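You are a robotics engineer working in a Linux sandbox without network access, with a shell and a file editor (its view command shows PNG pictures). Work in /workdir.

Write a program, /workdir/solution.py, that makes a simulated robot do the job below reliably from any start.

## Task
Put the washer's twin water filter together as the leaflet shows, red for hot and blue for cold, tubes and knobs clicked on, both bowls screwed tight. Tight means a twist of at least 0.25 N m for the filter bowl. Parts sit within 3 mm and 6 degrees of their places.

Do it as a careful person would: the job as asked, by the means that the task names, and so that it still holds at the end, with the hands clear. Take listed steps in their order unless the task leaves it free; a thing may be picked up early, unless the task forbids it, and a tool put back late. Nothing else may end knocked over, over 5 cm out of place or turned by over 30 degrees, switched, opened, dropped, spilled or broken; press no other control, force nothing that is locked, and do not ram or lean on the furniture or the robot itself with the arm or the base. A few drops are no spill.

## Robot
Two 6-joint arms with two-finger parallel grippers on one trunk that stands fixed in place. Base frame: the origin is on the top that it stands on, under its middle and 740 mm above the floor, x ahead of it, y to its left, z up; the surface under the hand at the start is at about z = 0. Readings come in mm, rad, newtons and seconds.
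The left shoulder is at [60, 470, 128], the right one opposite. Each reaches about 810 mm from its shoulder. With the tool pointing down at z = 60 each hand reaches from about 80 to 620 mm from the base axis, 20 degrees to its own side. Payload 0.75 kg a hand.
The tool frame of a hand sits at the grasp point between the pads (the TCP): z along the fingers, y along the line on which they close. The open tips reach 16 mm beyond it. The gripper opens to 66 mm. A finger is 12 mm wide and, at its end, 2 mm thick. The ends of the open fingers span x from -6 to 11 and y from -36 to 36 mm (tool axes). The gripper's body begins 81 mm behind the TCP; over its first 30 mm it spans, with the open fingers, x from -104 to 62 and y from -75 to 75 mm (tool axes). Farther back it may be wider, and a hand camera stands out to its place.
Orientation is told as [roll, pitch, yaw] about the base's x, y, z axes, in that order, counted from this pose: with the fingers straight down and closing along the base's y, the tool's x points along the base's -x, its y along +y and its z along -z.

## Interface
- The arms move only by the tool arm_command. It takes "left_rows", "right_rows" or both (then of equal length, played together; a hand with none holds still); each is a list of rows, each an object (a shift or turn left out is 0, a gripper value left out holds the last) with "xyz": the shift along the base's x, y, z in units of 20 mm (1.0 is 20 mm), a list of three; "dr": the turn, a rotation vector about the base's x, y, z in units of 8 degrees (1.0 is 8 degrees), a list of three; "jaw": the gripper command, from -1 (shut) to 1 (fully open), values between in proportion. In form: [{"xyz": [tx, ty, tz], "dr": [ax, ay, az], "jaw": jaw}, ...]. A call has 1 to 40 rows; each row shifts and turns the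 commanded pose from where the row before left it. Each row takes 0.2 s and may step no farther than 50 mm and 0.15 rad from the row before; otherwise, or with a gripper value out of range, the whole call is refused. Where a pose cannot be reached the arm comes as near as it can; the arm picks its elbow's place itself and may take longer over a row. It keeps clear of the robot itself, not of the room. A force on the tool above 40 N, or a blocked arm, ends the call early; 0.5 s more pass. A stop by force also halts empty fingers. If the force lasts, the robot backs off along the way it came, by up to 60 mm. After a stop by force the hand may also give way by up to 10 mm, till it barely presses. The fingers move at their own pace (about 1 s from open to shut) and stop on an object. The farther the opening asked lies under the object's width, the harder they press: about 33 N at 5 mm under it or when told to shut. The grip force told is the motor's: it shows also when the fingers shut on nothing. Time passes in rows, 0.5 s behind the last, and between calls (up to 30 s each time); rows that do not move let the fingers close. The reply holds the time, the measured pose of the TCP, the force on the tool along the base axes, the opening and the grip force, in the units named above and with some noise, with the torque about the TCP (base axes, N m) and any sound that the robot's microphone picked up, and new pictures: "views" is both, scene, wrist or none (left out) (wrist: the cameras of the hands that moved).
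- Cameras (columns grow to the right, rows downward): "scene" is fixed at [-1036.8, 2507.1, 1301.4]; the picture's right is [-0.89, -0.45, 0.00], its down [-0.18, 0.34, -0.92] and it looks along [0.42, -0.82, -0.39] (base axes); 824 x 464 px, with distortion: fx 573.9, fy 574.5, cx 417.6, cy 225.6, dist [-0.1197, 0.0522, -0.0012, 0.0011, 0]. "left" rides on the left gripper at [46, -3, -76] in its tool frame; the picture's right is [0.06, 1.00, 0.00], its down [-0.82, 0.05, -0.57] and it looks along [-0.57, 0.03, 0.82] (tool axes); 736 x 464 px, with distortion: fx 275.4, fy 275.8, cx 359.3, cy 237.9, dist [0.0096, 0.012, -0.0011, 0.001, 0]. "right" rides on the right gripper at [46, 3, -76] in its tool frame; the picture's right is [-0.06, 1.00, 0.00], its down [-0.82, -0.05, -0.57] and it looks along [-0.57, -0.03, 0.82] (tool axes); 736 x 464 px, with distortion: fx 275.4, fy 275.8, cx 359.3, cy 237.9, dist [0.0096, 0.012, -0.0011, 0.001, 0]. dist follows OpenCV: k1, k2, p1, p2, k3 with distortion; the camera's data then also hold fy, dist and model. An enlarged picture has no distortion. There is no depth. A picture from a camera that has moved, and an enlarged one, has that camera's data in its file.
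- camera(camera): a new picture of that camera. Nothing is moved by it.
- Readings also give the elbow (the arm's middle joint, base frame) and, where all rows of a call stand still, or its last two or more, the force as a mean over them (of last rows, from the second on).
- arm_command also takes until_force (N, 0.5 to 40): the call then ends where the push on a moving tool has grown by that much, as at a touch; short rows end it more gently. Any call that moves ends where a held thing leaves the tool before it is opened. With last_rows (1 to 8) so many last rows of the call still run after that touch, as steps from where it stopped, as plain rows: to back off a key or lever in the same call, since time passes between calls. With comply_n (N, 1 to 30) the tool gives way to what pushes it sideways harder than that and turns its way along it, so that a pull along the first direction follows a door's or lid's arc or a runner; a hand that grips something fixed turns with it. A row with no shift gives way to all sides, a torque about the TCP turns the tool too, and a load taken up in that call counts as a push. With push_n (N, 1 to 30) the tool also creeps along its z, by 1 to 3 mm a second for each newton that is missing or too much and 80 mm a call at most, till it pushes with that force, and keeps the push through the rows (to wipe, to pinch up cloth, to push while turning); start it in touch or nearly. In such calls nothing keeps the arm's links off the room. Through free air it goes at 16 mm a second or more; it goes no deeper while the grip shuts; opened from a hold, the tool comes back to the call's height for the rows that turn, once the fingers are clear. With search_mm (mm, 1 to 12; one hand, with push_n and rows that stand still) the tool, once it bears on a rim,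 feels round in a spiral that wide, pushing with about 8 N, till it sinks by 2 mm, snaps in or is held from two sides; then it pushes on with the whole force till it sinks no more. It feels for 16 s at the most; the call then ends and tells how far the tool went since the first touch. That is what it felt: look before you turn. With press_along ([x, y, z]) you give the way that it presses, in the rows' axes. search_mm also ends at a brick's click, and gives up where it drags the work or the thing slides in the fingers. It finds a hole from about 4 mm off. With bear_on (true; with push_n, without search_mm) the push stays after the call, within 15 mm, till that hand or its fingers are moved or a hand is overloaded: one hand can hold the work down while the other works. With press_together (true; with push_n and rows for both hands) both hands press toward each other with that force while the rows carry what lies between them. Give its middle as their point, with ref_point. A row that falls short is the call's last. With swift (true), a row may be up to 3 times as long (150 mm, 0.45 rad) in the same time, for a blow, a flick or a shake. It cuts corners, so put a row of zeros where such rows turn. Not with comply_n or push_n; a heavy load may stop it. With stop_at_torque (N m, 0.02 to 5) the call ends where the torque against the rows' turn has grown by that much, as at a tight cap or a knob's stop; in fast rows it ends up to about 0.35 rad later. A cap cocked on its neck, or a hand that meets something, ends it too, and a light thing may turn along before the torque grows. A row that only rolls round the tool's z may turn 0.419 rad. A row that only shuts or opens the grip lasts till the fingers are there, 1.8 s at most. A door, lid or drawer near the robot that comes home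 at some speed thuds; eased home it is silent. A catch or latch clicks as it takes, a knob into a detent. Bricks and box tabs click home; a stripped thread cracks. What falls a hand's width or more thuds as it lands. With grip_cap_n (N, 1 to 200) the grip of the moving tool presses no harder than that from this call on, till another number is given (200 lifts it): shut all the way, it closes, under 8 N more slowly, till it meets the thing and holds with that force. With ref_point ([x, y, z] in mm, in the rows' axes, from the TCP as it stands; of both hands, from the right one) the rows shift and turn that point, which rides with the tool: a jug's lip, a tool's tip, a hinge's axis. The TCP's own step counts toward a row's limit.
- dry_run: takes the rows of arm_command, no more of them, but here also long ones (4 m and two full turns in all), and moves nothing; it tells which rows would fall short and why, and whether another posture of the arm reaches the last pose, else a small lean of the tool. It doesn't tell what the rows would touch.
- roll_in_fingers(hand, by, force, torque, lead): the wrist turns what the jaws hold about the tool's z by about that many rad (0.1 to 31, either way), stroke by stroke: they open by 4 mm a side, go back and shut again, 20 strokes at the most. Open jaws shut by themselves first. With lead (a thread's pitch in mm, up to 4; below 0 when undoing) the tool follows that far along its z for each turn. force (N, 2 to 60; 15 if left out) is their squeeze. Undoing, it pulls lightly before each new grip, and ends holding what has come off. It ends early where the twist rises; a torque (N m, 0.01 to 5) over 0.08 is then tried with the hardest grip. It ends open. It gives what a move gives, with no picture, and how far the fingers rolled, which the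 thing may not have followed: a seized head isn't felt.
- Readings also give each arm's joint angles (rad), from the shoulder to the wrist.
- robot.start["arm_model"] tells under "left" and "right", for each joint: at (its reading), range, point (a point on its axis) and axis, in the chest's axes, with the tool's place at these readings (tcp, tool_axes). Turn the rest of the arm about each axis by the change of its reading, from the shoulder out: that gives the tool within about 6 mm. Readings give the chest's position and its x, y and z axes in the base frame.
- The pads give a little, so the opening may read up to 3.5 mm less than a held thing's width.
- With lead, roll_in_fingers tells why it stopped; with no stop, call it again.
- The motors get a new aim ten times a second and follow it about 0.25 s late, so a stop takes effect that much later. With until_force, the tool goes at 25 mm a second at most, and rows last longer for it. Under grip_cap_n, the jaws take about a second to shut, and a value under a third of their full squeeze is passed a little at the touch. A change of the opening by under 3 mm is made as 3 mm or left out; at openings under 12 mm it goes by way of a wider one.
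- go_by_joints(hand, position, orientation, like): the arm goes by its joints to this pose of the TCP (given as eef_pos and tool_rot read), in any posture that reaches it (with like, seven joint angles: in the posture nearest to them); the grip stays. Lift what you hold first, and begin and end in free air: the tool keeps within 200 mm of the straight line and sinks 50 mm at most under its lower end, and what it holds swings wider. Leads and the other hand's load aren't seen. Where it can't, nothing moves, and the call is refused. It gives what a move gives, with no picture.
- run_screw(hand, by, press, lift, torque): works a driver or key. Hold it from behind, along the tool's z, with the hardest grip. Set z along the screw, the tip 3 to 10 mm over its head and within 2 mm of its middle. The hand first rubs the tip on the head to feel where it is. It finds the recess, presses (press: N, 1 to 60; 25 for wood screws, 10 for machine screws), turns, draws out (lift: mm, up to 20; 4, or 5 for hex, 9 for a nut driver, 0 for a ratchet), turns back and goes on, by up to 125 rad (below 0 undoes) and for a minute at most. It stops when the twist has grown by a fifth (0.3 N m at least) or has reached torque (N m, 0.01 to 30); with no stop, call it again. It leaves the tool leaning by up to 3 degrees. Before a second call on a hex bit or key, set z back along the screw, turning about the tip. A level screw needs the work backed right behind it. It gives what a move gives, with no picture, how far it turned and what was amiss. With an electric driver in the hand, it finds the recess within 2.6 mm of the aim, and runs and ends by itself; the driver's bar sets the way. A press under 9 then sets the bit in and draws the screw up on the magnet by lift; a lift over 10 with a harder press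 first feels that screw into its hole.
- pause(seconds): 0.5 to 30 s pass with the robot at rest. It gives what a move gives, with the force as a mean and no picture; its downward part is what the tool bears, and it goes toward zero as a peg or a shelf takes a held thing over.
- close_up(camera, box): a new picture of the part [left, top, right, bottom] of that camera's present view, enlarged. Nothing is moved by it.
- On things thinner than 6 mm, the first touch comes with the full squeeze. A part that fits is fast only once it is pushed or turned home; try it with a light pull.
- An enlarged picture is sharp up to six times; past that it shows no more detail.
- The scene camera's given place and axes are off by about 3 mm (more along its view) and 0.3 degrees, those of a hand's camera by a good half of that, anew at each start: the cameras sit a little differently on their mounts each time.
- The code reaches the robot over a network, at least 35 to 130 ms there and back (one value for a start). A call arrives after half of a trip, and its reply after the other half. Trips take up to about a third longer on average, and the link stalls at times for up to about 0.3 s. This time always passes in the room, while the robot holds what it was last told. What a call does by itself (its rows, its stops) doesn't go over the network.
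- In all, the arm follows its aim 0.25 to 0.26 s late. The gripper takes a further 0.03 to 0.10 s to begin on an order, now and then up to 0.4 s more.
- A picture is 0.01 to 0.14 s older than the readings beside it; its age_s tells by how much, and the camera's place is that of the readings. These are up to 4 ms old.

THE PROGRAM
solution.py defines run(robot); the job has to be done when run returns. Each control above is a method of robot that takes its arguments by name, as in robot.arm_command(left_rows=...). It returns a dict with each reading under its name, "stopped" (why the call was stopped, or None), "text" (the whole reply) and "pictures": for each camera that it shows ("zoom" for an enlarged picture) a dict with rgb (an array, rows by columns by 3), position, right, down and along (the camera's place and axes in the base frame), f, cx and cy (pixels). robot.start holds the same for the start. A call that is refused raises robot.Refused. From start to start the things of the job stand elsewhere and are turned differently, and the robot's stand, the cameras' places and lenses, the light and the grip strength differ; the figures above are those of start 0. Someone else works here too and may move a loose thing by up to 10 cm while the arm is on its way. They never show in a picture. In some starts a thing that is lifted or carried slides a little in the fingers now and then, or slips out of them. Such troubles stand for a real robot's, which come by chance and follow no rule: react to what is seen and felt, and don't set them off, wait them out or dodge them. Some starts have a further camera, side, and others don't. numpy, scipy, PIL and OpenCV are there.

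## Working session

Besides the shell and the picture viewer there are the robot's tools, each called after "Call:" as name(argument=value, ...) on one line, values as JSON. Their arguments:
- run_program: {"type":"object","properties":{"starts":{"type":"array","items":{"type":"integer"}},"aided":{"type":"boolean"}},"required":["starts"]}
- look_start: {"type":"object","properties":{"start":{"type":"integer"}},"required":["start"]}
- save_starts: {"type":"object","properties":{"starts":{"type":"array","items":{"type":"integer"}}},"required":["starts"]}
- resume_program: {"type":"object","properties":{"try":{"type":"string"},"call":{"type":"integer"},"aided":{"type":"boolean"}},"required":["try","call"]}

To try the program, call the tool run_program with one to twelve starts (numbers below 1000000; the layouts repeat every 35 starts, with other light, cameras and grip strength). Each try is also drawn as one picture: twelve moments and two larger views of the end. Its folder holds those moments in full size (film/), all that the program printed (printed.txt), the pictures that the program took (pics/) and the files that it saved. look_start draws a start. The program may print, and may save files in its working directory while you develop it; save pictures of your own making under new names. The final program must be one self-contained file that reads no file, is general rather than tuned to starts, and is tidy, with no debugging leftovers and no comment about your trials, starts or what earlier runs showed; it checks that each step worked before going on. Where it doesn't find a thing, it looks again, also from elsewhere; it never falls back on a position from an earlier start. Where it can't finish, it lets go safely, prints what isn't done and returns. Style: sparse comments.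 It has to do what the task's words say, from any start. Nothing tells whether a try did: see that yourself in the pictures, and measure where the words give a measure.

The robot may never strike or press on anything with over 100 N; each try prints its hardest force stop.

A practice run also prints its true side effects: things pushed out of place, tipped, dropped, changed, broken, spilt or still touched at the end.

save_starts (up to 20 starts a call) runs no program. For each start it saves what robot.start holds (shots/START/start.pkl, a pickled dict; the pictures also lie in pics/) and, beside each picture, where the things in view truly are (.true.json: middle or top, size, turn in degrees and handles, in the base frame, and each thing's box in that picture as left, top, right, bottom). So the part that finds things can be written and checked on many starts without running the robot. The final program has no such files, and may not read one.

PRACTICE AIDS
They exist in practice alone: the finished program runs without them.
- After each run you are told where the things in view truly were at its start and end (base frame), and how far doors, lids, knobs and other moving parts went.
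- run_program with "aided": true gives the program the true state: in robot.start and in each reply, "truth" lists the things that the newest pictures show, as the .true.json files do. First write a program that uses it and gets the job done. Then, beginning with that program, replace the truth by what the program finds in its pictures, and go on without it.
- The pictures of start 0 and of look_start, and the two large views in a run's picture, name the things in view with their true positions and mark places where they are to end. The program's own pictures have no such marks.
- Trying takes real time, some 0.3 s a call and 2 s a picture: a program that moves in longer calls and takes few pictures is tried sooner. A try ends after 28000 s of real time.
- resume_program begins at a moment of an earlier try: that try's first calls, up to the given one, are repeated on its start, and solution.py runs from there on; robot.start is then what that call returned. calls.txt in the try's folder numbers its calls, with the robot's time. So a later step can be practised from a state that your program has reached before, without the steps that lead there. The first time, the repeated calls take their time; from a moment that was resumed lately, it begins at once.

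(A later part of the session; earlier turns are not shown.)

```bash
cd /workdir && cat src/k_job.py
```

```text
class Handling:
    """Taking parts up, carrying them and setting them down."""

    def __init__(self, robot):
        self.bench = Bench(robot)
        self.planner, self.focus = Planner(self.bench), np.zeros(3)

    def open_for(self, hand, thing, grip):
        """Opens the hand fully if there is room for that round a thing, else just enough."""
        for opening, least in ((66, 3), (thing.kind.gape, -1)):
            if self.bench.space(hand, thing, opening).along(approach(thing.pose @ grip), 0.08) > least:
                return abs(hand.opening - opening) < 3 or hand.jaws(opening)
        raise Trouble(f"no room round the {thing}")

    def expect(self, view, thing):
        if thing not in self.bench.loose or not self.bench.sight(view, thing):
            if thing.fallen and thing in self.bench.loose:
                self.bench.loose.remove(thing)
            raise Trouble(f"the {thing} is not where it was")

    def reach_for(self, hand, thing, grip):
        """Brings the open hand to just short of a thing, measuring it on the way."""
        bench = self.bench
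        bench.park(bench.other(hand))
        self.open_for(hand, thing, grip)
        bench.travel(hand, backed(thing.pose @ grip, 75))
        view, _ = bench.look(hand)
        bench.update([view], [])
        self.expect(view, thing)
        self.open_for(hand, thing, grip)
        for _ in range(3):
            hand.slide(backed(thing.pose @ grip, 30), 12)
            self.expect(bench.look(hand)[0], thing)
            if norm((inv(thing.pose @ grip) @ hand.pose)[:2, 3]) < 3:
                break

    def pick(self, hand, thing, grip):
        self.focus = thing.centre
        self.planner.tried.append((hand, thing.pose @ grip))
        self.reach_for(hand, thing, grip)
        if thing.kind is SEAL and hand.opening > 30:
            hand.jaws(26)
        hand.slide(backed(thing.pose @ grip, 10), 10)
        hand.slide(thing.pose @ grip, 5)
        hand.ease(thing.pose @ grip, PINCH, 0.9 if thing.kind is SEAL else 1.8, 4)
        if norm(apply(thing.pose @ grip, PINCH) - apply(hand.pose, PINCH)) > 5:
            raise Trouble(f"the hand does not get to the {thing}")
        hand.jaws(0, grip_cap_n=thing.kind.squeeze)
        lift = 45 if thing.centre[2] < 60 else thing.kind.entry + 25 - thing.pose[2, 3]
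        self.bench.take_away(thing)
        thing.pose, hand.load = inv(grip), thing
        self.check_grip(hand)
        self.planner.tried.pop()
        hand.rise(lift)

    def push_clear(self, thing):
        """Pushes a part away from what hems it in."""
        bench, push = self.bench, self.planner.push(thing)
        if push is None:
            raise Trouble(f"the {thing} is out of reach")
        hand, start, shift = push
        self.focus, stance = thing.centre + shift, inv(thing.pose) @ start
        self.planner.tried.append((hand, start))
        bench.park(bench.other(hand))
        hand.jaws(26)
        for back in (75, 35):
            bench.travel(hand, backed(thing.pose @ stance, back))
            self.expect(bench.look(hand)[0], thing)
        hand.jaws(0)
        bench.loose.remove(thing)
        hand.slide(thing.pose @ stance, 5)
        hand.slide(shifted(thing.pose @ stance, shift), 3, until_force=20)
        hand.rise(70)
        hand.jaws(66)
        bench.look_over(self.focus)

    def check_grip(self, hand):
        if not hand.holds():
            raise Trouble(f"the {self.let_go(hand, hand.load.kind.gape)} is not in the fingers")

    @staticmethod
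    def let_go(hand, opening=None):
        thing, hand.load = hand.load, None
        thing.pose = hand.pose @ thing.pose
        hand.jaws(opening or (30 if thing.kind is SEAL else 66), grip_cap_n=200)
        return thing

    def set_down(self, hand, place):
        bench, thing = self.bench, hand.load
        self.focus = place[:3, 3]
        bench.travel(hand, shifted(place @ inv(thing.pose), 45 * Z))
        known = hand.sight_load(hand.shoot())
        hand.slide(shifted(place @ inv(thing.pose), (8 if known else 30) * Z), 10)
        hand.press(3, 8 if known else 16)
        bench.loose.append(self.let_go(hand))
        self.planner.tried.append((hand, hand.pose))
        hand.slide(backed(hand.pose, 30), 10)
        hand.jaws(66)
        stands = bench.sight(bench.look(hand)[0], thing)
        hand.slide(backed(hand.pose, 45))
        if not stands:
            raise Trouble(f"the {thing} has not stayed where it was put")

    def over(self, hand, seat, height):
        """The tool's pose that puts the held part's foot at that height over its seat."""
        return self.bench.manifold @ shifted(seat, Z * (height - seat[2, 3])) @ inv(hand.load.pose)

    def foot(self, hand, seat):
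        """Looks where the held part's foot is: its shift from the seat's axis and its height."""
        before = apply(self.bench.manifold, seat[:3, 3])
        view, seen = self.bench.look(hand)
        if not hand.sight_load(view.shot, True):
            raise Trouble(f"the {hand.load} has slipped")
        self.focus = apply(self.bench.manifold, seat[:3, 3])
        if not seen or norm(self.focus - before) > 20:
            raise Trouble("the manifold is not where it was")
        return (hand.pose @ hand.load.pose)[:3, 3] - flat(self.focus)

    def steer(self, hand, seat, height, within, tries=8):
        hand.ease(self.over(hand, seat, height), hand.load.pose[:3, 3], within, tries)

    def line_up(self, hand, seat, height, within):
        for _ in range(4):
            self.steer(hand, seat, height, 0.7 * within)
            if norm((self.foot(hand, seat) - height * Z) * [1, 1, 0.5]) < within:
                break

    def bring(self, hand, seat):
        """Carries the held part to just over its seat, with a look from higher up on the way."""
        entry = hand.load.kind.entry
        home = unit(flat(hand.arm.shoulder - self.over(hand, seat, entry)[:3, 3]))
        for stops in (grid((0, 20, 40), (max(150, entry + 32), entry + 32)), grid((0, 5, 10), [entry + 10])):
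            poses = [shifted(self.over(hand, seat, height), nearer * home) for nearer, height in stops]
            self.bench.travel(hand, next((T for T in poses if hand.arm.solve(T, -0.05) is not None), poses[-1]))
            self.foot(hand, seat)

    def lower(self, hand, seat, below):
        """Lets the held part down till its foot is below that height, feeling round where it catches."""
        for force, options in ((4, {}), (8, {"search_mm": 2.5}), (8, {"search_mm": 4})):
            hand.press(force, 8, **options)
            if (height := self.foot(hand, seat)[2]) < below:
                return height
        raise Trouble(f"the {hand.load} does not go down")


class Placing(Handling):
    """Putting each kind of part on the manifold."""

    def put_seal(self, hand, seat):
        """Hooks the ring's far side over the neck, draws it back against it and lets the near side down."""
        far = unit(flat(seat[:3, 2]))
        for pull in (2, 3.5, 1):
            self.line_up(hand, shifted(seat, 3.5 * far), 70, 1.4)
            self.steer(hand, shifted(seat, 3.5 * far), 62, 1, 5)
            self.bench.look(hand)
            self.steer(hand, shifted(seat, -pull * far), 62, 0.8, 5)
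            self.steer(hand, shifted(seat, -pull * far), 58, 0.8, 2)
            self.steer(hand, shifted(seat, -pull * far), 53.5, 1, 3)
            self.bench.look(hand)
            if (hand.pose @ hand.load.pose)[2, 3] < 55.3:
                return
            hand.rise(18)
        raise Trouble("the seal does not go down")

    def put_clicking(self, hand, seat):
        kind = hand.load.kind
        self.line_up(hand, seat, kind.entry + 2.5, 1.2)
        hand.slide(self.over(hand, seat, kind.entry - 4.5), 2)
        self.lower(hand, seat, kind.seat + 6)
        for force in (15, 24):
            if not self.bench.clicked:
                hand.press(force, 8)

    def put_cartridge(self, hand, seat):
        """Threads it on the tube and, where it is a tight fit in the neck, twists it down."""
        self.line_up(hand, seat, 128, 1.2)
        hand.slide(self.over(hand, seat, 120), 2)
        if self.lower(hand, seat, 115) > 66:
            hand.slide(self.over(hand, seat, 64), 5)
        hand.press(4, 10)
        for twist in np.copysign(0.6, -hand.q[5]) * np.array([1, -1] * 3):
            down = (hand.pose @ hand.load.pose)[2, 3] < CARTRIDGE.seat + 3
            hand.roll(twist, 0.06, push_n=5)
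            if down:
                break

    def put_bowl(self, hand, seat):
        self.line_up(hand, seat, 113, 2)
        self.line_up(hand, seat, 67, 0.9)
        hand.press(4, 10)
        hand.roll(self.sweep(hand, None)[1] - hand.q[5], 0.25, stop_at_torque=0.25, push_n=3)

    def sweep(self, hand, without):
        """The widest range of the last joint, round its present angle, that the open hand has room for."""
        space, q = self.bench.space(hand, without), hand.q
        ends = []
        for way in (-1, 1):
            end = q[5]
            while way * end < 2.6 and space.gap(np.r_[q[:5], end + way * 0.3], True) > 6:
                end += way * 0.1
            ends.append(end)
        return ends

    def place(self, hand, seat, step):
        """Leaves the held part on its seat. Gives the hand's upright attitude there, in the manifold's frame."""
        kind = hand.load.kind
        self.bench.listen()
        self.bring(hand, seat)
        put = {SEAL: self.put_seal, CARTRIDGE: self.put_cartridge, BOWL: self.put_bowl}.get(kind, self.put_clicking)
        try:
            put(hand, seat)
        except Trouble:
            if not (self.bench.clicked and kind in (TUBE, KNOB)):
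                raise
        upright = turn_onto(self.let_go(hand).axis, Z)
        self.bench.fitted.append(step)
        return self.bench.manifold[:3, :3].T @ upright @ hand.pose[:3, :3]


def ring_rests():
    """How a ring may sit on a neck, from its seat: home, on the rim, or askew with any side down."""
    askew = [frame(rot(Z * a)) @ frame(rot(Y * tilt * DEG), (shift, 0, z)) for a in np.arange(12) * 30 * DEG
             for shift, z, tilt in ((9, 16, 35), (2, 14, 27), (0.5, 13, 20), (0, 11, 12), (0, 7, 12), (2, 17, 9))]
    return [frame(p=z * Z) for z in (0, 0, 0, 4, 8, 12, 16, 20.5)] + askew


class Finish:
    """Checks a part that a hand has left on its seat, and works it home with the empty hand."""

    def __init__(self, job, hand, attitude, step):
        self.job, self.bench, self.hand, self.attitude, self.step = job, job.bench, hand, attitude, step
        self.kind, self.axis = step[0], flat(seat_of(*step)[:3, 3])
        self.top = max(self.kind.seat + self.kind.length, NECK_TOP + 12)

    def tips_at(self, height, aside=(0, 0, 0)):
        """The tool's pose with the fingertips at that height over the seat."""
        tips = TIPS * [self.kind is not BOWL, 1, 1]
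        return self.bench.manifold @ frame(self.attitude, self.axis + aside + height * Z) @ frame(p=-tips)

    def handy(self):
        return self.attitude[2, 2] < -0.85 and self.hand.arm.solve(self.tips_at(self.top + 30), 0.05) is not None

    def keep_roll(self):
        R = self.hand.pose[:3, :3]
        self.attitude = self.bench.manifold[:3, :3].T @ turn_onto(R[:, 2], -Z) @ R

    def hover(self):
        """Brings the open hand over the part."""
        hand, goal = self.hand, self.tips_at(self.top + 30)
        if norm((goal - hand.pose)[:2, 3]) > 70 or norm(rotvec(goal[:3, :3].T @ hand.pose[:3, :3])) > 0.5:
            self.bench.park(self.bench.other(hand))
            self.bench.travel(hand, goal)
            self.bench.look(hand)
        hand.rise(goal[2, 3] - hand.pose[2, 3])
        hand.jaws(66)
        hand.slide(self.tips_at(self.top + 30), 12)

    def centre(self, height, within, aside=(0, 0, 0)):
        for _ in range(4):
            self.hand.ease(self.tips_at(height, aside), TIPS, 0.7 * within)
            self.bench.look(self.hand)
            if norm((apply(self.tips_at(height, aside), TIPS) - apply(self.hand.pose, TIPS)) * [1, 1, 0.5]) < within:
                break

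    def inspect(self):
        """The part as seen on its seat, and how far it stands over its place; None where it is not there."""
        bench, kind = self.bench, self.kind
        self.hover()
        aslant = [self.tips_at(self.top + 30, far * self.attitude[:, 0]) for far in (50, 35, 20)]
        roomy = [T for T in aslant if bench.space(self.hand).along([T]) > 8]
        for T in [self.tips_at(92)] if kind is TUBE else roomy[:1]:
            self.hand.slide(T, 12)
        view, _ = bench.look(self.hand)
        seat = bench.manifold @ seat_of(*self.step)
        thing, tilt = Thing(*part_for(*self.step), seat), 3 if kind is SEAL else 2
        rests = ring_rests() if kind is SEAL else [frame(p=z * Z) for z in ((0,) if kind is TUBE else (0, 5, 10, 15))]
        prior, solids = thing.leeway(thing.centre, 1.5, 1.5, 2, tilt, tilt, 1), bench.hiding(view, self.step)
        fit = view.shot.lock(thing.outline, [inv(view.camera) @ seat @ rest for rest in rests], prior, solids,
                             tries=20000 if kind is SEAL else 6000)
        thing.move(view.camera @ fit.pose)
        there = fit.support > 0.33 and (kind is not SEAL or rubber_share(view.shot, fit.pose, solids) > 0.4)
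        return (thing, thing.centre[2] - kind.seat - kind.length / 2) if there else (None, np.inf)

    def push_home(self, thing, hard):
        """Pushes on the part's top with the fingertips."""
        hand, top = self.hand, max(thing.pose[2, 3] + self.kind.length, 69)
        self.hover()
        hand.jaws({SEAL: 52, CARTRIDGE: 26}.get(self.kind, 0))
        self.centre(top + 14, 3)
        self.centre(top + 5, 1.1)
        if self.kind is SEAL:
            self.rub_down(22 if hard else 12)
        elif hard:
            with contextlib.suppress(Trouble):
                hand.slide(self.tips_at(top - 30), 2, until_force=38)
        else:
            hand.press(20 if self.kind is CARTRIDGE else 30, 12)

    def rub_down(self, force):
        """Works a ring down its neck. Fingertips that slide round on it free it from the thread."""
        hand = self.hand
        for height in (69, 64, 59):
            hand.ease(self.tips_at(height), TIPS, 0.9, 3)
        hand.press(force, 12)
        for twist in (0.3, -0.6, 0.6, -0.6, 0.3):
            if apply(hand.pose, TIPS)[2] > SEAL.seat + SEAL.length + 2:
                hand.roll(twist, 0.06, push_n=6)
        hand.jaws(66)

    def face(self, ring):
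        """Turns the hand so that one finger is over the ring's high side. Gives the foot of the wall there."""
        hand, pose = self.hand, inv(self.bench.manifold) @ ring.pose
        side = -flat(pose[:3, 2]) if pose[2, 2] < 0.997 else self.attitude[:, 1]
        turn = np.arctan(np.cross(self.attitude[:, 1], side)[2] / (self.attitude[:, 1] @ side + 1e-9))
        turn += np.pi * np.sign(hand.q[5] - turn) * (abs(hand.q[5] - turn) > 2.6)
        hand.roll(-turn, 0.4)
        self.keep_roll()
        return pose[:3, 3] + SEAL_WALL * unit(side - (side @ pose[:3, 2]) * pose[:3, 2]) - self.axis

    def take_up(self, thing):
        """Lifts the part off its seat for a new try."""
        hand, kind = self.hand, self.kind
        self.hover()
        if kind is SEAL:
            foot = self.face(thing)
            tips = flat(foot) + max(foot[2] + 1, NECK_TOP + 5) * Z
            hand.jaws(22)
        else:
            tips = (thing.pose[2, 3] + kind.grip + PINCH[2] - TIPS[2]) * Z
        self.centre(tips[2] + 10, 1.5, flat(tips))
        hand.ease(self.tips_at(tips[2], flat(tips)), TIPS, 0.9, 5)
        hand.jaws(0, grip_cap_n=kind.squeeze)
        thing.pose, hand.load = inv(hand.pose) @ thing.pose, thing
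        if kind is SEAL:
            thing.pose = frame(DOWN, TIPS + [0, np.copysign(SEAL_WALL, thing.pose[1, 3]), tips[2] - foot[2]])
        self.job.check_grip(hand)
        self.bench.fitted.remove(self.step)
        hand.rise(kind.entry + 45 - kind.seat)

    def tighten(self):
        """Turns on in small steps; True once the bowl holds against them."""
        self.hand.jaws(0, grip_cap_n=200)
        for _ in range(12):
            self.hand.roll(0.05, 0.06)
            if self.hand.torque[2] > 0.48:
                return True
        return False

    def grip_bowl(self, angle):
        """Turns the open hand till its last joint is at that angle, and grips the bowl; False if none is there."""
        self.hand.roll(angle - self.hand.q[5], 0.4)
        self.keep_roll()
        self.centre(118, 1.6)
        self.hand.jaws(0, grip_cap_n=22)
        return self.hand.opening > 48

    def screw(self):
        """Turns the bowl stroke by stroke. Gives how far, and whether it came tight."""
        hand, turned, tight = self.hand, 0.0, False
        if norm((self.tips_at(110) - hand.pose)[:3, 3]) > 25:
            self.hover()
            hand.slide(self.tips_at(118), 8)
        low, high = self.job.sweep(hand, self.step)
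        while not tight and turned < 45 and self.grip_bowl(low):
            stopped = hand.roll(high - hand.q[5], 0.25, stop_at_torque=0.25)["stopped"]
            turned += max(hand.q[5] - low, 1)
            tight = bool(stopped or hand.torque[2] > 0.25) and self.tighten()
            hand.jaws(66, grip_cap_n=200)
            self.keep_roll()
        return turned, tight

    def unscrew(self, by):
        hand = self.hand
        hand.slide(self.tips_at(118), 8)
        low, high = self.job.sweep(hand, self.step)
        for _ in range(int(by / max(high - low, 0.5)) + 1):
            self.grip_bowl(high)
            hand.roll(low - hand.q[5], 0.25)
            hand.jaws(66, grip_cap_n=200)
            self.keep_roll()

    def check(self):
        """True once the part is home. One that cannot be brought home is taken up again."""
        kind = self.kind
        turned, fast = self.screw() if kind is BOWL else (0, True)
        for tries in range(4):
            thing, high = self.inspect()
            if kind is BOWL:
                home = fast and (high < 3 if thing else turned > 15)
            else:
                home = self.bench.clicked if kind in (TUBE, KNOB) else high < (1.5 if tries < 2 else 3)
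            if home:
                self.hover()
                return True
            if not thing:
                self.bench.fitted.remove(self.step)
                raise Trouble(f"the {kind.name} has left its seat")
            rides = kind is SEAL and self.face(thing)[2] > NECK_TOP + (-1.5 if tries else 1)
            if rides or kind is BOWL or (tries == 3 and kind is not SEAL):
                break
            self.push_home(thing, tries > 0)
        else:
            return False
        if kind is BOWL:
            self.unscrew(turned + 6 if fast else 0)
        self.take_up(thing)
        return False


class Job(Placing):
    """The steps in their order, each tried anew after trouble."""

    def prepare(self):
        bench = self.bench
        for hand in bench.hands:
            bench.park(hand)
        for hand in bench.hands:
            for T in bench.lookouts(hand, VIEWS):
                bench.travel(hand, T)
                if hand.measure_mount():
                    break
            bench.park(hand)
        bench.survey(VIEWS)
        if bench.missing([]):
            bench.survey(MORE_VIEWS)

    def find(self, kind, colour):
        """The loose things that could serve for a step, the handiest first."""
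        bench = self.bench
        for _ in itertools.chain([None], bench.searches(self.focus)):
            if bench.found_manifold and part_for(kind, colour) not in bench.missing(bench.held):
                break
        things = [thing for thing in bench.loose if (thing.kind, thing.colour) == part_for(kind, colour)]
        if not things:
            raise Lost(f"no {kind.name} to be found")
        here, there = (apply(bench.manifold, s * SIDES[colour] * HEAD * X) for s in (1, -1))
        return sorted(things, key=lambda thing: norm(thing.centre - here) - norm(thing.centre - there))

    def take_over(self, kind, colour):
        """Leaves a part that is on its seat to the hand that can work best over the middle of that seat."""
        plan = self.planner.ideal(Thing(CARTRIDGE if kind is SEAL else kind, colour, frame()), colour)
        if not plan.hand:
            raise Trouble(f"no way to the seat of the {kind.name}")
        return Finish(self, plan.hand, (plan.place @ plan.grip)[:3, :3], (kind, colour))

    def fetch(self, kind, colour):
        """Takes up a part for a step, unless one has fallen onto the seat."""
        bench, things = self.bench, self.find(kind, colour)
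        pose = inv(bench.manifold @ seat_of(kind, colour)) @ things[0].pose
        if norm(pose[:2, 3]) < 7 and pose[2, 2] > (0.8 if kind is SEAL else 0.96):
            bench.listen()
            bench.take_away(things[0])
            bench.fitted.append((kind, colour))
            return
        plan = next(filter(None, (self.planner.fetch(thing, colour) for thing in things)), None)
        if plan:
            self.pick(plan.hand, plan.thing, plan.grip)
        else:
            self.push_clear(things[0])

    def attempt(self, kind, colour):
        """Brings a part one move further; True once it is fitted."""
        bench, step = self.bench, (kind, colour)
        if step not in bench.fitted and not bench.holder:
            self.fetch(kind, colour)
        if step in bench.fitted:
            return self.take_over(kind, colour).check()
        if not (hand := bench.holder):
            return False
        plan = self.planner.carry(hand, colour, hand.sight_load(hand.shoot()))
        if not plan.final:
            self.set_down(hand, plan.place)
            return False
        finish = Finish(self, hand, self.place(hand, plan.place, step), step)
        if finish.handy():
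            return finish.check()
        hand.rise(60, -hand.pose[:3, 2])
        return False

    def recover(self):
        """Gets the hands clear and looks at the place of the trouble."""
        for hand in self.bench.hands:
            hand.rest()
            if hand.load and not hand.holds():
                self.focus, hand.load = hand.pose[:3, 3], None
            if not hand.load and hand.opening > 33:
                hand.jaws(66, grip_cap_n=200)
            hand.rise(150 - (hand.pose @ hand.load.pose)[2, 3] if hand.load else min(70, 200 - hand.pose[2, 3]))
            if not hand.load:
                hand.jaws(66, grip_cap_n=200)
        self.bench.look_over(self.focus)

    def persist(self, action, tries):
        """Repeats an action till it gives True. Gives None then, else what stood in the way."""
        trouble = Trouble("it does not get there")
        for _ in range(tries):
            try:
                if action():
                    return None
            except FAULTS as error:
                if isinstance(error, Lost) and isinstance(trouble, Lost):
                    break
                trouble = error
                with contextlib.suppress(*FAULTS):
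                    self.recover()
        return trouble

    def withdraw(self):
        if hand := self.bench.holder:
            self.set_down(hand, self.planner.carry(hand, "red", False).place)
        for hand in self.bench.hands:
            self.bench.park(hand)
        return True

    def work(self):
        with contextlib.suppress(*FAULTS):
            self.prepare()
        for k, step in enumerate(STEPS):
            self.planner.tried.clear()
            if trouble := self.persist(functools.partial(self.attempt, *step), 16):
                print(f"Stopped: {trouble}. Not done:", ", ".join(f"{kind.name} ({side})" for kind, side in STEPS[k:]))
                break
        self.persist(self.withdraw, 3)


def run(robot):
    Job(robot).work()
```

```bash
cd /workdir && cat src/a_head.py src/c_parts.py src/c_search.py src/g_bench.py
```

```text
"""Assembles the twin water filter: seals, tubes, cartridges, bowls, knobs.

The arms' own readings are off by degrees, so everything is measured with the hand cameras:
the manifold serves as a calibration target, and each part is fitted with a model of its outline.
"""
import contextlib
import functools
import itertools
from collections import namedtuple

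import cv2
import numpy as np
from scipy.spatial.transform import Rotation

X, Y, Z = np.eye(3)
DOWN = np.diag([-1.0, 1.0, -1.0])
DEG = np.pi / 180


def norm(v):
    return float(np.linalg.norm(v))


def unit(v):
    v = np.asarray(v, float)
    return v / (np.linalg.norm(v, axis=-1, keepdims=True) + 1e-12)


def rot(v):
    return cv2.Rodrigues(np.asarray(v, float))[0]


def rotvec(R):
    w = np.array([R[2, 1] - R[1, 2], R[0, 2] - R[2, 0], R[1, 0] - R[0, 1]]) / 2
    if np.trace(R) < -0.9:
        return cv2.Rodrigues(R)[0].ravel()
    return unit(w) * np.arctan2(norm(w), (np.trace(R) - 1) / 2)


def angle(a, b):
    return float(np.arccos(np.clip(unit(a) @ unit(b), -1, 1)))


def turn_onto(a, b):
    w = np.cross(a, b)
    if norm(w) < 1e-9:
        w = np.cross(a, X if abs(a[0]) < 0.9 else Y)
    return rot(unit(w) * angle(a, b))


def flat(v):
    return np.array([v[0], v[1], 0.0])


def frame(R=np.eye(3), p=(0, 0, 0)):
    T = np.eye(4)
    T[:3, :3], T[:3, 3] = R, p
    return T


def inv(T):
    return frame(T[:3, :3].T, -T[:3, :3].T @ T[:3, 3])


def apply(T, P):
    return np.asarray(P, float) @ T[:3, :3].T + T[:3, 3]


def shifted(T, d):
    return frame(T[:3, :3], T[:3, 3] + d)


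def nudge(d):
    return frame(rot(d[3:]), d[:3])


def offset(T):
    return np.r_[T[:3, 3], rotvec(T[:3, :3])]


def squared(R):
    u, _, vt = np.linalg.svd(R)
    return u @ vt


def spread(*sigmas):
    """Information matrix from three shifts in mm and three turns in degrees."""
    return np.diag(1 / (np.array(sigmas, float) * [1, 1, 1, DEG, DEG, DEG]) ** 2)


def grid(*axes):
    return np.stack(np.meshgrid(*axes), -1).reshape(-1, len(axes))


def about(T, information):
    """Information on small moves of the frame T, as information on moves of the frame that T is given in."""
    R, p = T[:3, :3], T[:3, 3]
    A = np.block([[R.T, R.T @ np.cross(np.eye(3), p).T], [np.zeros((3, 3)), R.T]])
    return A.T @ information @ A


# Each part stands on its own origin, z up as it sits in the filter. It is pinched from above at the height `grip`
# with the force `squeeze`, from an opening of `gape` at least, and fitted with the hand leaning `lean` degrees at
# most. It meets what it goes over at the height `entry` and ends at `seat`.
Kind = namedtuple("Kind", "name radius length grip squeeze gape lean entry seat")
SEAL = Kind("seal", 28.8, 9.0, 11.5, 20, 20, 15, 66.0, 40.5)
TUBE = Kind("tube", 8.0, 84.0, 50.0, 200, 26, 45, 56.5, 40.5)
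CARTRIDGE = Kind("cartridge", 19.0, 68.0, 56.0, 15, 48, 15, 126.0, 40.5)
BOWL = Kind("bowl", 28.5, 91.0, 72.0, 200, 66, 0, 126.0, 48.5)
KNOB = Kind("knob", 18.0, 21.0, 15.0, 200, 46, 45, 59.0, 46.0)
BLOCK = Kind("block", 35.0, 22.0, *[None] * 6)
PAINTS = {"red": RED, "blue": BLUE}
SEAL_WALL, BORE = 26.6, 8.9


def profile_of(kind, colour):
    own = PAINTS.get(colour, BLACK)
    if kind is SEAL:
        ring = [(24.4, 1), (25.4, 0), (27.8, 0), (28.8, 1), (28.8, 8), (27.8, 9), (25.4, 9), (24.4, 8)]
        return [(r, z, RUBBER) for r, z in ring + ring[:2]]
    if kind is TUBE:
        return [(0, 0, STEEL), (8, 0, STEEL), (8, 78, STEEL), (5, 84, STEEL), (0, 84, None)]
    if kind is CARTRIDGE:
        return [(0, 0, own), (18.8, 0, own), (18.8, 7, None), (18.8, 61, own), (18.8, 67.7, own), (BORE, 67.7, None),
                (BORE, 50, None)]
    if kind is BOWL:
        return [(24, 0, own), (28.7, 0, own), (28.7, 14.3, own), (27.7, 14.3, CLEAR), (27.7, 79.3, CLEAR),
                (25.8, 88.7, CLEAR), (22.4, 91, CLEAR), (0, 91, None)]
    return [(4, 0, own), (8, 0, own), (8, 7.5, own), (17.9, 7.5, own), (17.9, 19, own), (15.9, 21, own), (0, 21, None)]


def dot_outline(eye):
    """The rims of the tube's black dots; from near by they tell more than its shiny wall."""
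    row, column, a = grid(np.arange(8), np.arange(8), np.arange(6) * np.pi / 3).T
    around = (column + row / 2) * np.pi / 4
    normal = np.c_[np.cos(around), np.sin(around), 0 * a]
    side, middle = np.cross(Z, normal), 7.9 * normal + np.outer(23 + 7 * row, Z)
    outward = np.cos(a)[:, None] * side + np.outer(np.sin(a), Z)
    outline = Outline(middle + 1.5 * outward, np.cross(normal, outward), outward, np.tile(BLACK, (len(a), 1)))
    return subset(outline, (unit(eye - middle) * normal).sum(1) > 0.45 * np.sin(angle(eye - 46 * Z, Z)))


def bore_outline(eye):
    """The lower rim of a cartridge's dark bore, where it shows through the upper one."""
    rim = lathe([(BORE, 5, BLACK), (BORE, 0, BLACK), (19, 0, None)], eye, 1.5)
    crossing = rim.points + (eye - rim.points) * CARTRIDGE.length / max(eye[2], 1)
    return subset(rim, (np.hypot(*crossing[:, :2].T) < BORE - 0.5) & (rim.points[:, 2] == 0))


class Thing:
    """A part or a block. A tube that stands in a block goes where that goes."""

    def __init__(self, kind, colour, pose, block=None, fallen=False):
        self.kind, self.colour, self.own_pose, self.block, self.fallen = kind, colour, pose, block, fallen

    def __str__(self):
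        return f"{self.colour or ''} {self.kind.name}".strip()

    @property
    def pose(self):
        return self.block.pose if self.block else self.own_pose

    @pose.setter
    def pose(self, pose):
        self.own_pose, self.block = pose, None

    @property
    def centre(self):
        return apply(self.pose, Z * self.kind.length / 2)

    @property
    def axis(self):
        return self.pose[:3, 2]

    @property
    def solid(self):
        return Solid(self.pose[:3, 3], self.axis, self.kind.radius, self.kind.length)

    @property
    def contrast(self):
        """The least step in its feature that counts as an edge. A ring may have fallen on the dark plate."""
        return 0.012 if self.fallen and self.kind is SEAL else 0.02

    def outline(self, eye):
        if self.kind is BLOCK:
            return box_outline(Box(frame(p=11 * Z), np.array([26, 26, 11])), eye, BRASS)
        if self.kind is TUBE and norm(eye - 46 * Z) < (220 if self.fallen and norm(eye[:2]) > 80 else 150):
            return dot_outline(eye)
        outline = lathe(profile_of(self.kind, self.colour), eye, 2.0)
        if self.kind is CARTRIDGE:
            return join([outline, bore_outline(eye)])
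        if self.kind is KNOB and eye[2] < -0.3 * norm(eye):
            outline = join([outline, lathe([(4, 6, None), (4, 0, PAINTS[self.colour]), (8, 0, None)], eye, 0.5)])
        core = {BOWL: [Solid(Z, Z, 26, 84)], KNOB: [Solid(8 * Z, Z, 17, 10)]}.get(self.kind, [])
        return subset(outline, ~blocked(eye, outline.points, core))

    def move(self, pose):
        """Takes on a pose; a round part keeps its turn about its own axis."""
        turn = pose[:3, :3] if self.kind is BLOCK else turn_onto(self.axis, pose[:3, 2]) @ self.pose[:3, :3]
        self.pose = frame(turn, pose[:3, 3])

    def leeway(self, point, *sigmas):
        """A prior on the pose, from shifts along and turns about the outer axes through a point."""
        cover = np.linalg.inv(about(inv(self.pose) @ frame(p=point), spread(*sigmas)))
        cover[5, 5] += (20 * DEG if self.kind is TUBE else 0) ** 2
        return np.linalg.inv(cover)


def ramp(value, low, high):
    return np.clip((value - low) / (high - low), 0, 1)


def materials(shot):
    """How much each pixel looks like each material, from 0 to 1."""
    r, g, b = cv2.split(cv2.GaussianBlur(shot.image, (0, 0), 0.6) + 0.04)
    light, cool = (r + g + b) / 3, b / r
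    around = cv2.morphologyEx(light, cv2.MORPH_CLOSE, np.ones((21, 21), np.uint8))
    red, blue = ramp(r / g, 1.8, 2.3) * ramp(b / g, 0.7, 0.9), ramp(cool, 1.8, 2.3)
    maps = {"red": red, "blue": blue,
            "brass": ramp(b / g, 0.8, 0.65) * ramp(r / g, 2.0, 1.7),
            "wood": ramp(cool, 0.8, 0.72) * ramp(r / g, 1.08, 1.13) * ramp(r / g, 1.6, 1.45),
            "dark": ramp(light / around, 0.76, 0.66) * ramp(np.abs(np.log(cool / 1.05)), 0.3, 0.2),
            "rubber": ramp(cool, 0.5, 0.65) * ramp(light, 0.5, 0.38),
            "paper": ramp(cool, 1.04, 1.09) * ramp(cool, 1.24, 1.18) * ramp(light, 0.75, 0.9),
            "grey": ramp(cool, 1.1, 1.2) * (1 - blue),
            "table": ramp(np.abs(np.log(cool)), 0.16, 0.1) * ramp(light, 0.3, 0.42)}
    return {name: np.float32(value * shot.free) for name, value in maps.items()}


def rubber_share(shot, pose, solids):
    """How much of a seal's top face, where it would show in that pose, looks like rubber."""
    points = apply(pose, [rot(Z * a) @ [27.3, 0, SEAL.length] for a in np.arange(36) * 10 * DEG])
    shown = shot.shows(points) & ~blocked(np.zeros(3), points, solids)
    return shot.sample(materials(shot)["rubber"], shot.project(points)) @ shown / max(shown.sum(), 1)


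# A shot with the camera's pose and the robot's own bodies as they stood.
View = namedtuple("View", "shot camera robot")


def search_manifold(view):
    """The manifold's rough place in the base frame, from a top view of the picture."""
    cell, corner, half = 5.0, np.array([-250.0, -600.0]), 38
    points = apply(inv(view.camera), grid(np.arange(190), np.arange(240), [2]) * cell + np.r_[corner, 0])
    seen = materials(view.shot)
    layers = cv2.merge([seen["red"], seen["blue"], seen["grey"] + seen["brass"] - seen["table"]])
    top = view.shot.sample(cv2.GaussianBlur(layers, (0, 0), 1.5), view.shot.project(points).reshape(240, 190, 2))
    top *= (points[:, 2] > 20).reshape(240, 190, 1)
    dx, dy = np.meshgrid(*[np.arange(-half, half + 1) * cell] * 2)
    best = (-np.inf, None)
    for yaw in np.arange(0, 360, 4) * DEG:
        u, v = dx * np.cos(yaw) + dy * np.sin(yaw), dy * np.cos(yaw) - dx * np.sin(yaw)
        label = (abs(u) > LABEL[0]) & (abs(u) < LABEL[1]) & (v > LABEL[2]) & (v < LABEL[3])
        plate, rim = (abs(u) < 160) & (abs(v) < 60), (abs(u) < 175) & (abs(v) < 75)
        template = np.dstack([6 * (label & (u < 0)), 6 * (label & (u > 0)), (plate & ~label) - 0.7 * (rim & ~plate)])
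        _, score, _, at = cv2.minMaxLoc(cv2.matchTemplate(top, np.float32(template), cv2.TM_CCORR))
        if score > best[0]:
            best = score, frame(rot(Z * yaw), np.r_[corner + (np.array(at) + half) * cell, 0])
    return best[1]


LEAFLET_FACE = frame(rot(-X * 30 * DEG))


def search_leaflet(views):
    """The leaflet with its stand, as a box. It leans back and faces the robot from the far side of the table."""
    u, h = np.linspace(-195, 195, 14), np.linspace(20, 230, 8)
    inner = apply(LEAFLET_FACE, np.r_[grid(u, [0], [8, 25]), grid([-202, -185, 185, 202], [0], h)])
    outer = np.r_[grid(u, [-8, -25], [0]), apply(LEAFLET_FACE, grid([-235, -218, 218, 235], [0], h))]
    papers = [cv2.GaussianBlur(materials(view.shot)["paper"] - 0.5 * view.shot.free, (0, 0), 2) for view in views]

    def score(x, y, yaw):
        places, total = grid(x, y, [0]), 0
        points = (np.r_[inner, outer] @ rot(Z * yaw).T + places[:, None]).reshape(-1, 3)
        for view, paper in zip(views, papers):
            P = apply(inv(view.camera), points)
            pixels = view.shot.project(P).reshape(len(places), -1, 2)
            total = total + view.shot.sample(paper, pixels) * (P[:, 2] > 20).reshape(len(places), -1)
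        total = np.subtract(*np.split(total, 2, axis=1)).mean(1)
        return total.max(), *places[total.argmax(), :2], yaw

    best = max(score(np.arange(280, 680, 20), np.arange(-320, 321, 20), yaw) for yaw in np.arange(-114, -65, 8) * DEG)
    fine = np.arange(-20, 21, 4)
    merit, x, y, yaw = max(score(best[1] + fine, best[2] + fine, best[3] + k * DEG) for k in range(-6, 7))
    middle = frame(rot(Z * yaw), (x, y, 0)) @ LEAFLET_FACE @ frame(p=(0, 145, 153))
    return [Box(middle, np.array([216, 150, 158]))] if merit > 0.5 else []


# For each material: the kinds that show it, with the height along the part of the middle of that patch.
MARKS = {"wood": [(BLOCK, 16)], "red": [(KNOB, 15), (CARTRIDGE, 65)], "blue": [(KNOB, 15), (CARTRIDGE, 65)],
         "grey": [(BOWL, 52)], "dark": [(SEAL, 5)]}
# The tilts at which each kind can rest, with how much a fit counts. An upturned knob also fits as an upright one.
TILTS = {SEAL: {0: 1}, CARTRIDGE: {0: 1, 90: 0.85}, BOWL: {90: 1, 0: 0.85, 180: 0.85},
         KNOB: {0: 1, 180: 1.35, 85: 0.9}, BLOCK: {0: 1}}


def patches(view, material, known):
    """Patches of a material that the known bodies do not explain, by their distance and sight line."""
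    shot = view.shot
    clear = shot.clear_of([apply(inv(view.camera), skin(body)) for body in known + view.robot])
    mask = np.uint8(materials(shot)[material] * clear > 0.5)
    _, _, stats, middles = cv2.connectedComponentsWithStats(cv2.morphologyEx(mask, cv2.MORPH_CLOSE, np.ones((3, 3))))
    for pixels, middle in zip(stats[1:, 4], middles[1:]):
        ray = view.camera[:3, :3] @ shot.rays(middle)[0]
        distance = (view.camera[2, 3] - 20) / max(-ray[2], 1e-3)
        x, y, _ = view.camera[:3, 3] + distance * ray
        area = pixels * (distance / shot.focal[0]) ** 2
        if distance < 800 and -130 < x < 700 and abs(y) < 650 and 250 < area < 16000:
            yield distance, ray


def stances(kind, mark, tilt, eye, ray):
    """Poses of a part at rest on the table, tilted by that much, whose mark lies on the sight line."""
    yaws = range(0, 90, 15) if kind is BLOCK else range(0, 360, 20) if tilt % 180 else [0]
    lowest = np.sin(tilt * DEG) * kind.radius - min(np.cos(tilt * DEG), 0) * kind.length
    for yaw in yaws:
        R = rot(Z * yaw * DEG) @ rot(Y * tilt * DEG)
        yield frame(R, eye + ray * (lowest + mark * R[2, 2] - eye[2]) / ray[2] - mark * R[:, 2])


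# Places to look from, high over the table: heading from the shoulder, reach, the tool's lean and roll.
VIEWS = [(-45, 240, 0, -45), (-60, 240, 0, 0), (-75, 400, 0, -45), (-60, 240, 0, 45), (-30, 240, 0, 45),
         (-15, 240, 0, -45), (15, 320, 15, -90)]
MORE_VIEWS = [(-90, 240, 0, 45), (-100, 300, 0, 0), (-60, 400, 15, 45), (-45, 440, 20, 0), (-25, 420, 20, -45),
              (-10, 400, 15, 45), (0, 200, -15, 0), (-45, 200, -15, 0), (10, 260, 0, -45)]
SEARCH_POINTS = [(x, side * y, 0) for x, y in ((130, 130), (420, 130), (200, 370), (450, 400), (270, 560), (-20, 220))
                 for side in (-1, 1)]


class Bench(World):
    """The table with the two hands that look at it and move over it."""

    def __init__(self, robot):
        super().__init__()
        self.hands = [Hand(robot, name, k, self.calibration) for k, name in enumerate(("left", "right"))]
        self.stand = TRUNK + [body for hand in self.hands for body in arm_base(hand.arm)]

    def other(self, hand):
        return self.hands[1 - hand.index]

    def other_arm(self, hand):
        return arm_links(self.other(hand).arm, self.other(hand).q)

    @property
    def held(self):
        return [hand.load for hand in self.hands if hand.load]

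    @property
    def holder(self):
        return next((hand for hand in self.hands if hand.load), None)

    @property
    def clicked(self):
        return any(hand.clicked for hand in self.hands)

    def listen(self):
        for hand in self.hands:
            hand.clicked = False

    def obstacles(self, without=None):
        things = [thing.solid for thing in self.parts(without)]
        return self.stand + WALLS + [PILLAR] + self.manifold_bodies() + self.leaflet + things

    def space(self, hand, without=None, opening=66):
        return Space(hand.arm, self.obstacles(without), opening)

    def travel(self, hand, goal):
        q, load = hand.arm.solve(goal, 0.05), hand.load
        space = Space(hand.arm, self.obstacles() + self.other_arm(hand), hand.opening, load and skin(load.solid))
        path = None if q is None else space.route(hand.q, q, 36 if load else 45)
        if path is None:
            raise Trouble("no free way")
        hand.follow(path)

    def park(self, hand):
        goal = frame(DOWN, hand.arm.shoulder + [240, 0, 170])
        if norm(hand.pose[:3, 3] - goal[:3, 3]) > 30:
            self.travel(hand, goal)

    def look(self, hand):
        """A new view, with the hand calibrated on the manifold where that shows; also whether it does."""
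        shot = hand.shoot()
        robot = self.stand + self.other_arm(hand) + ([moved(hand.pose, hand.load.solid)] if hand.load else [])
        seen = self.sight_manifold(hand, View(shot, hand.camera, robot))
        return View(shot, hand.camera, robot), seen

    def sight_manifold(self, hand, view):
        """Calibrates on the manifold. Where it is not as expected, it is sought in the whole picture."""
        def fit_at(pose):
            return view.shot.align(manifold_outline, inv(view.camera) @ pose, spread(20, 20, 20, 4, 4, 4),
                                   (12, 9, 6, 4, 3, 2, 2), self.hiding(view), least=0.012)

        def observe(fit):
            return self.calibration.observe(hand.index, hand.camera_with, fit)

        if self.found_manifold:
            fit = fit_at(self.manifold)
            if fit.seen < 100 or (fit.support > 0.48 and observe(fit)):
                return fit.seen >= 100
        fitted, self.fitted = self.fitted, []
        fit = fit_at(search_manifold(view))
        self.fitted = fitted
        if fit.support < 0.6 or fit.seen < 150:
            return False
        if not (self.found_manifold and observe(fit)):
            self.calibration.place_manifold(view.camera @ fit.pose)
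            self.found_manifold = True
            return observe(fit)
        return True

    @staticmethod
    def lookouts(hand, views):
        side = np.sign(hand.arm.shoulder[1])
        for heading, reach, lean, roll in views:
            T = frame(rot(-Y * lean * DEG) @ rot(Z * side * roll * DEG) @ DOWN, (reach, 0, 300))
            yield frame(rot(Z * side * heading * DEG), flat(hand.arm.shoulder)) @ T

    def lookouts_over(self, hand, point):
        """Poses that show the table round a point from different sides."""
        reach, space = point - hand.arm.shoulder, self.space(hand)
        for side, lean, roll in ((30, 0, -70), (0, 0, -70), (0, 25, 0), (0, 0, 70), (-30, 0, 70)):
            turns = [rot(Z * np.arctan2(reach[1], reach[0])) @ rot([side * DEG, -(lean + more) * DEG, 0])
                     @ rot(Z * roll * DEG) @ DOWN for more in (0, 15, -15, 30, -30, 45)]
            poses = [backed(frame(R, flat(point) + 30 * R[:, 0]), 230) for R in turns]
            yield from [T for T in poses if space.along([T]) > 25][:1]

    def tour(self, hand, poses):
        """The views from those of the poses that the hand gets to."""
        self.park(self.other(hand))
        taken = []
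        for T in poses:
            with contextlib.suppress(Trouble):
                self.travel(hand, T)
                taken.append((hand.angles, self.look(hand)[0]))
        return taken

    def survey(self, views):
        tours = [(hand, self.tour(hand, self.lookouts(hand, views))) for hand in self.hands]
        views = [view._replace(camera=hand.arm.pose(angles + self.calibration.lasting(hand.index)) @ hand.mount)
                 for hand, taken in tours for angles, view in taken]
        self.leaflet = self.leaflet or search_leaflet(views)
        if self.found_manifold:
            self.update(views, self.held)

    def searches(self, point):
        """Looks round a point, then farther and farther afield, pausing after each look."""
        yield self.look_over(point)
        yield self.survey(VIEWS)
        for other in sorted(np.array(SEARCH_POINTS), key=lambda other: norm(other - point)):
            yield self.look_over(other)
        yield self.survey(MORE_VIEWS)

    def look_over(self, point):
        hand = min(self.hands, key=lambda hand: norm(point - hand.arm.shoulder) - 1000 * bool(hand.load))
        self.update([view for _, view in self.tour(hand, self.lookouts_over(hand, point))], self.held, point)
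```

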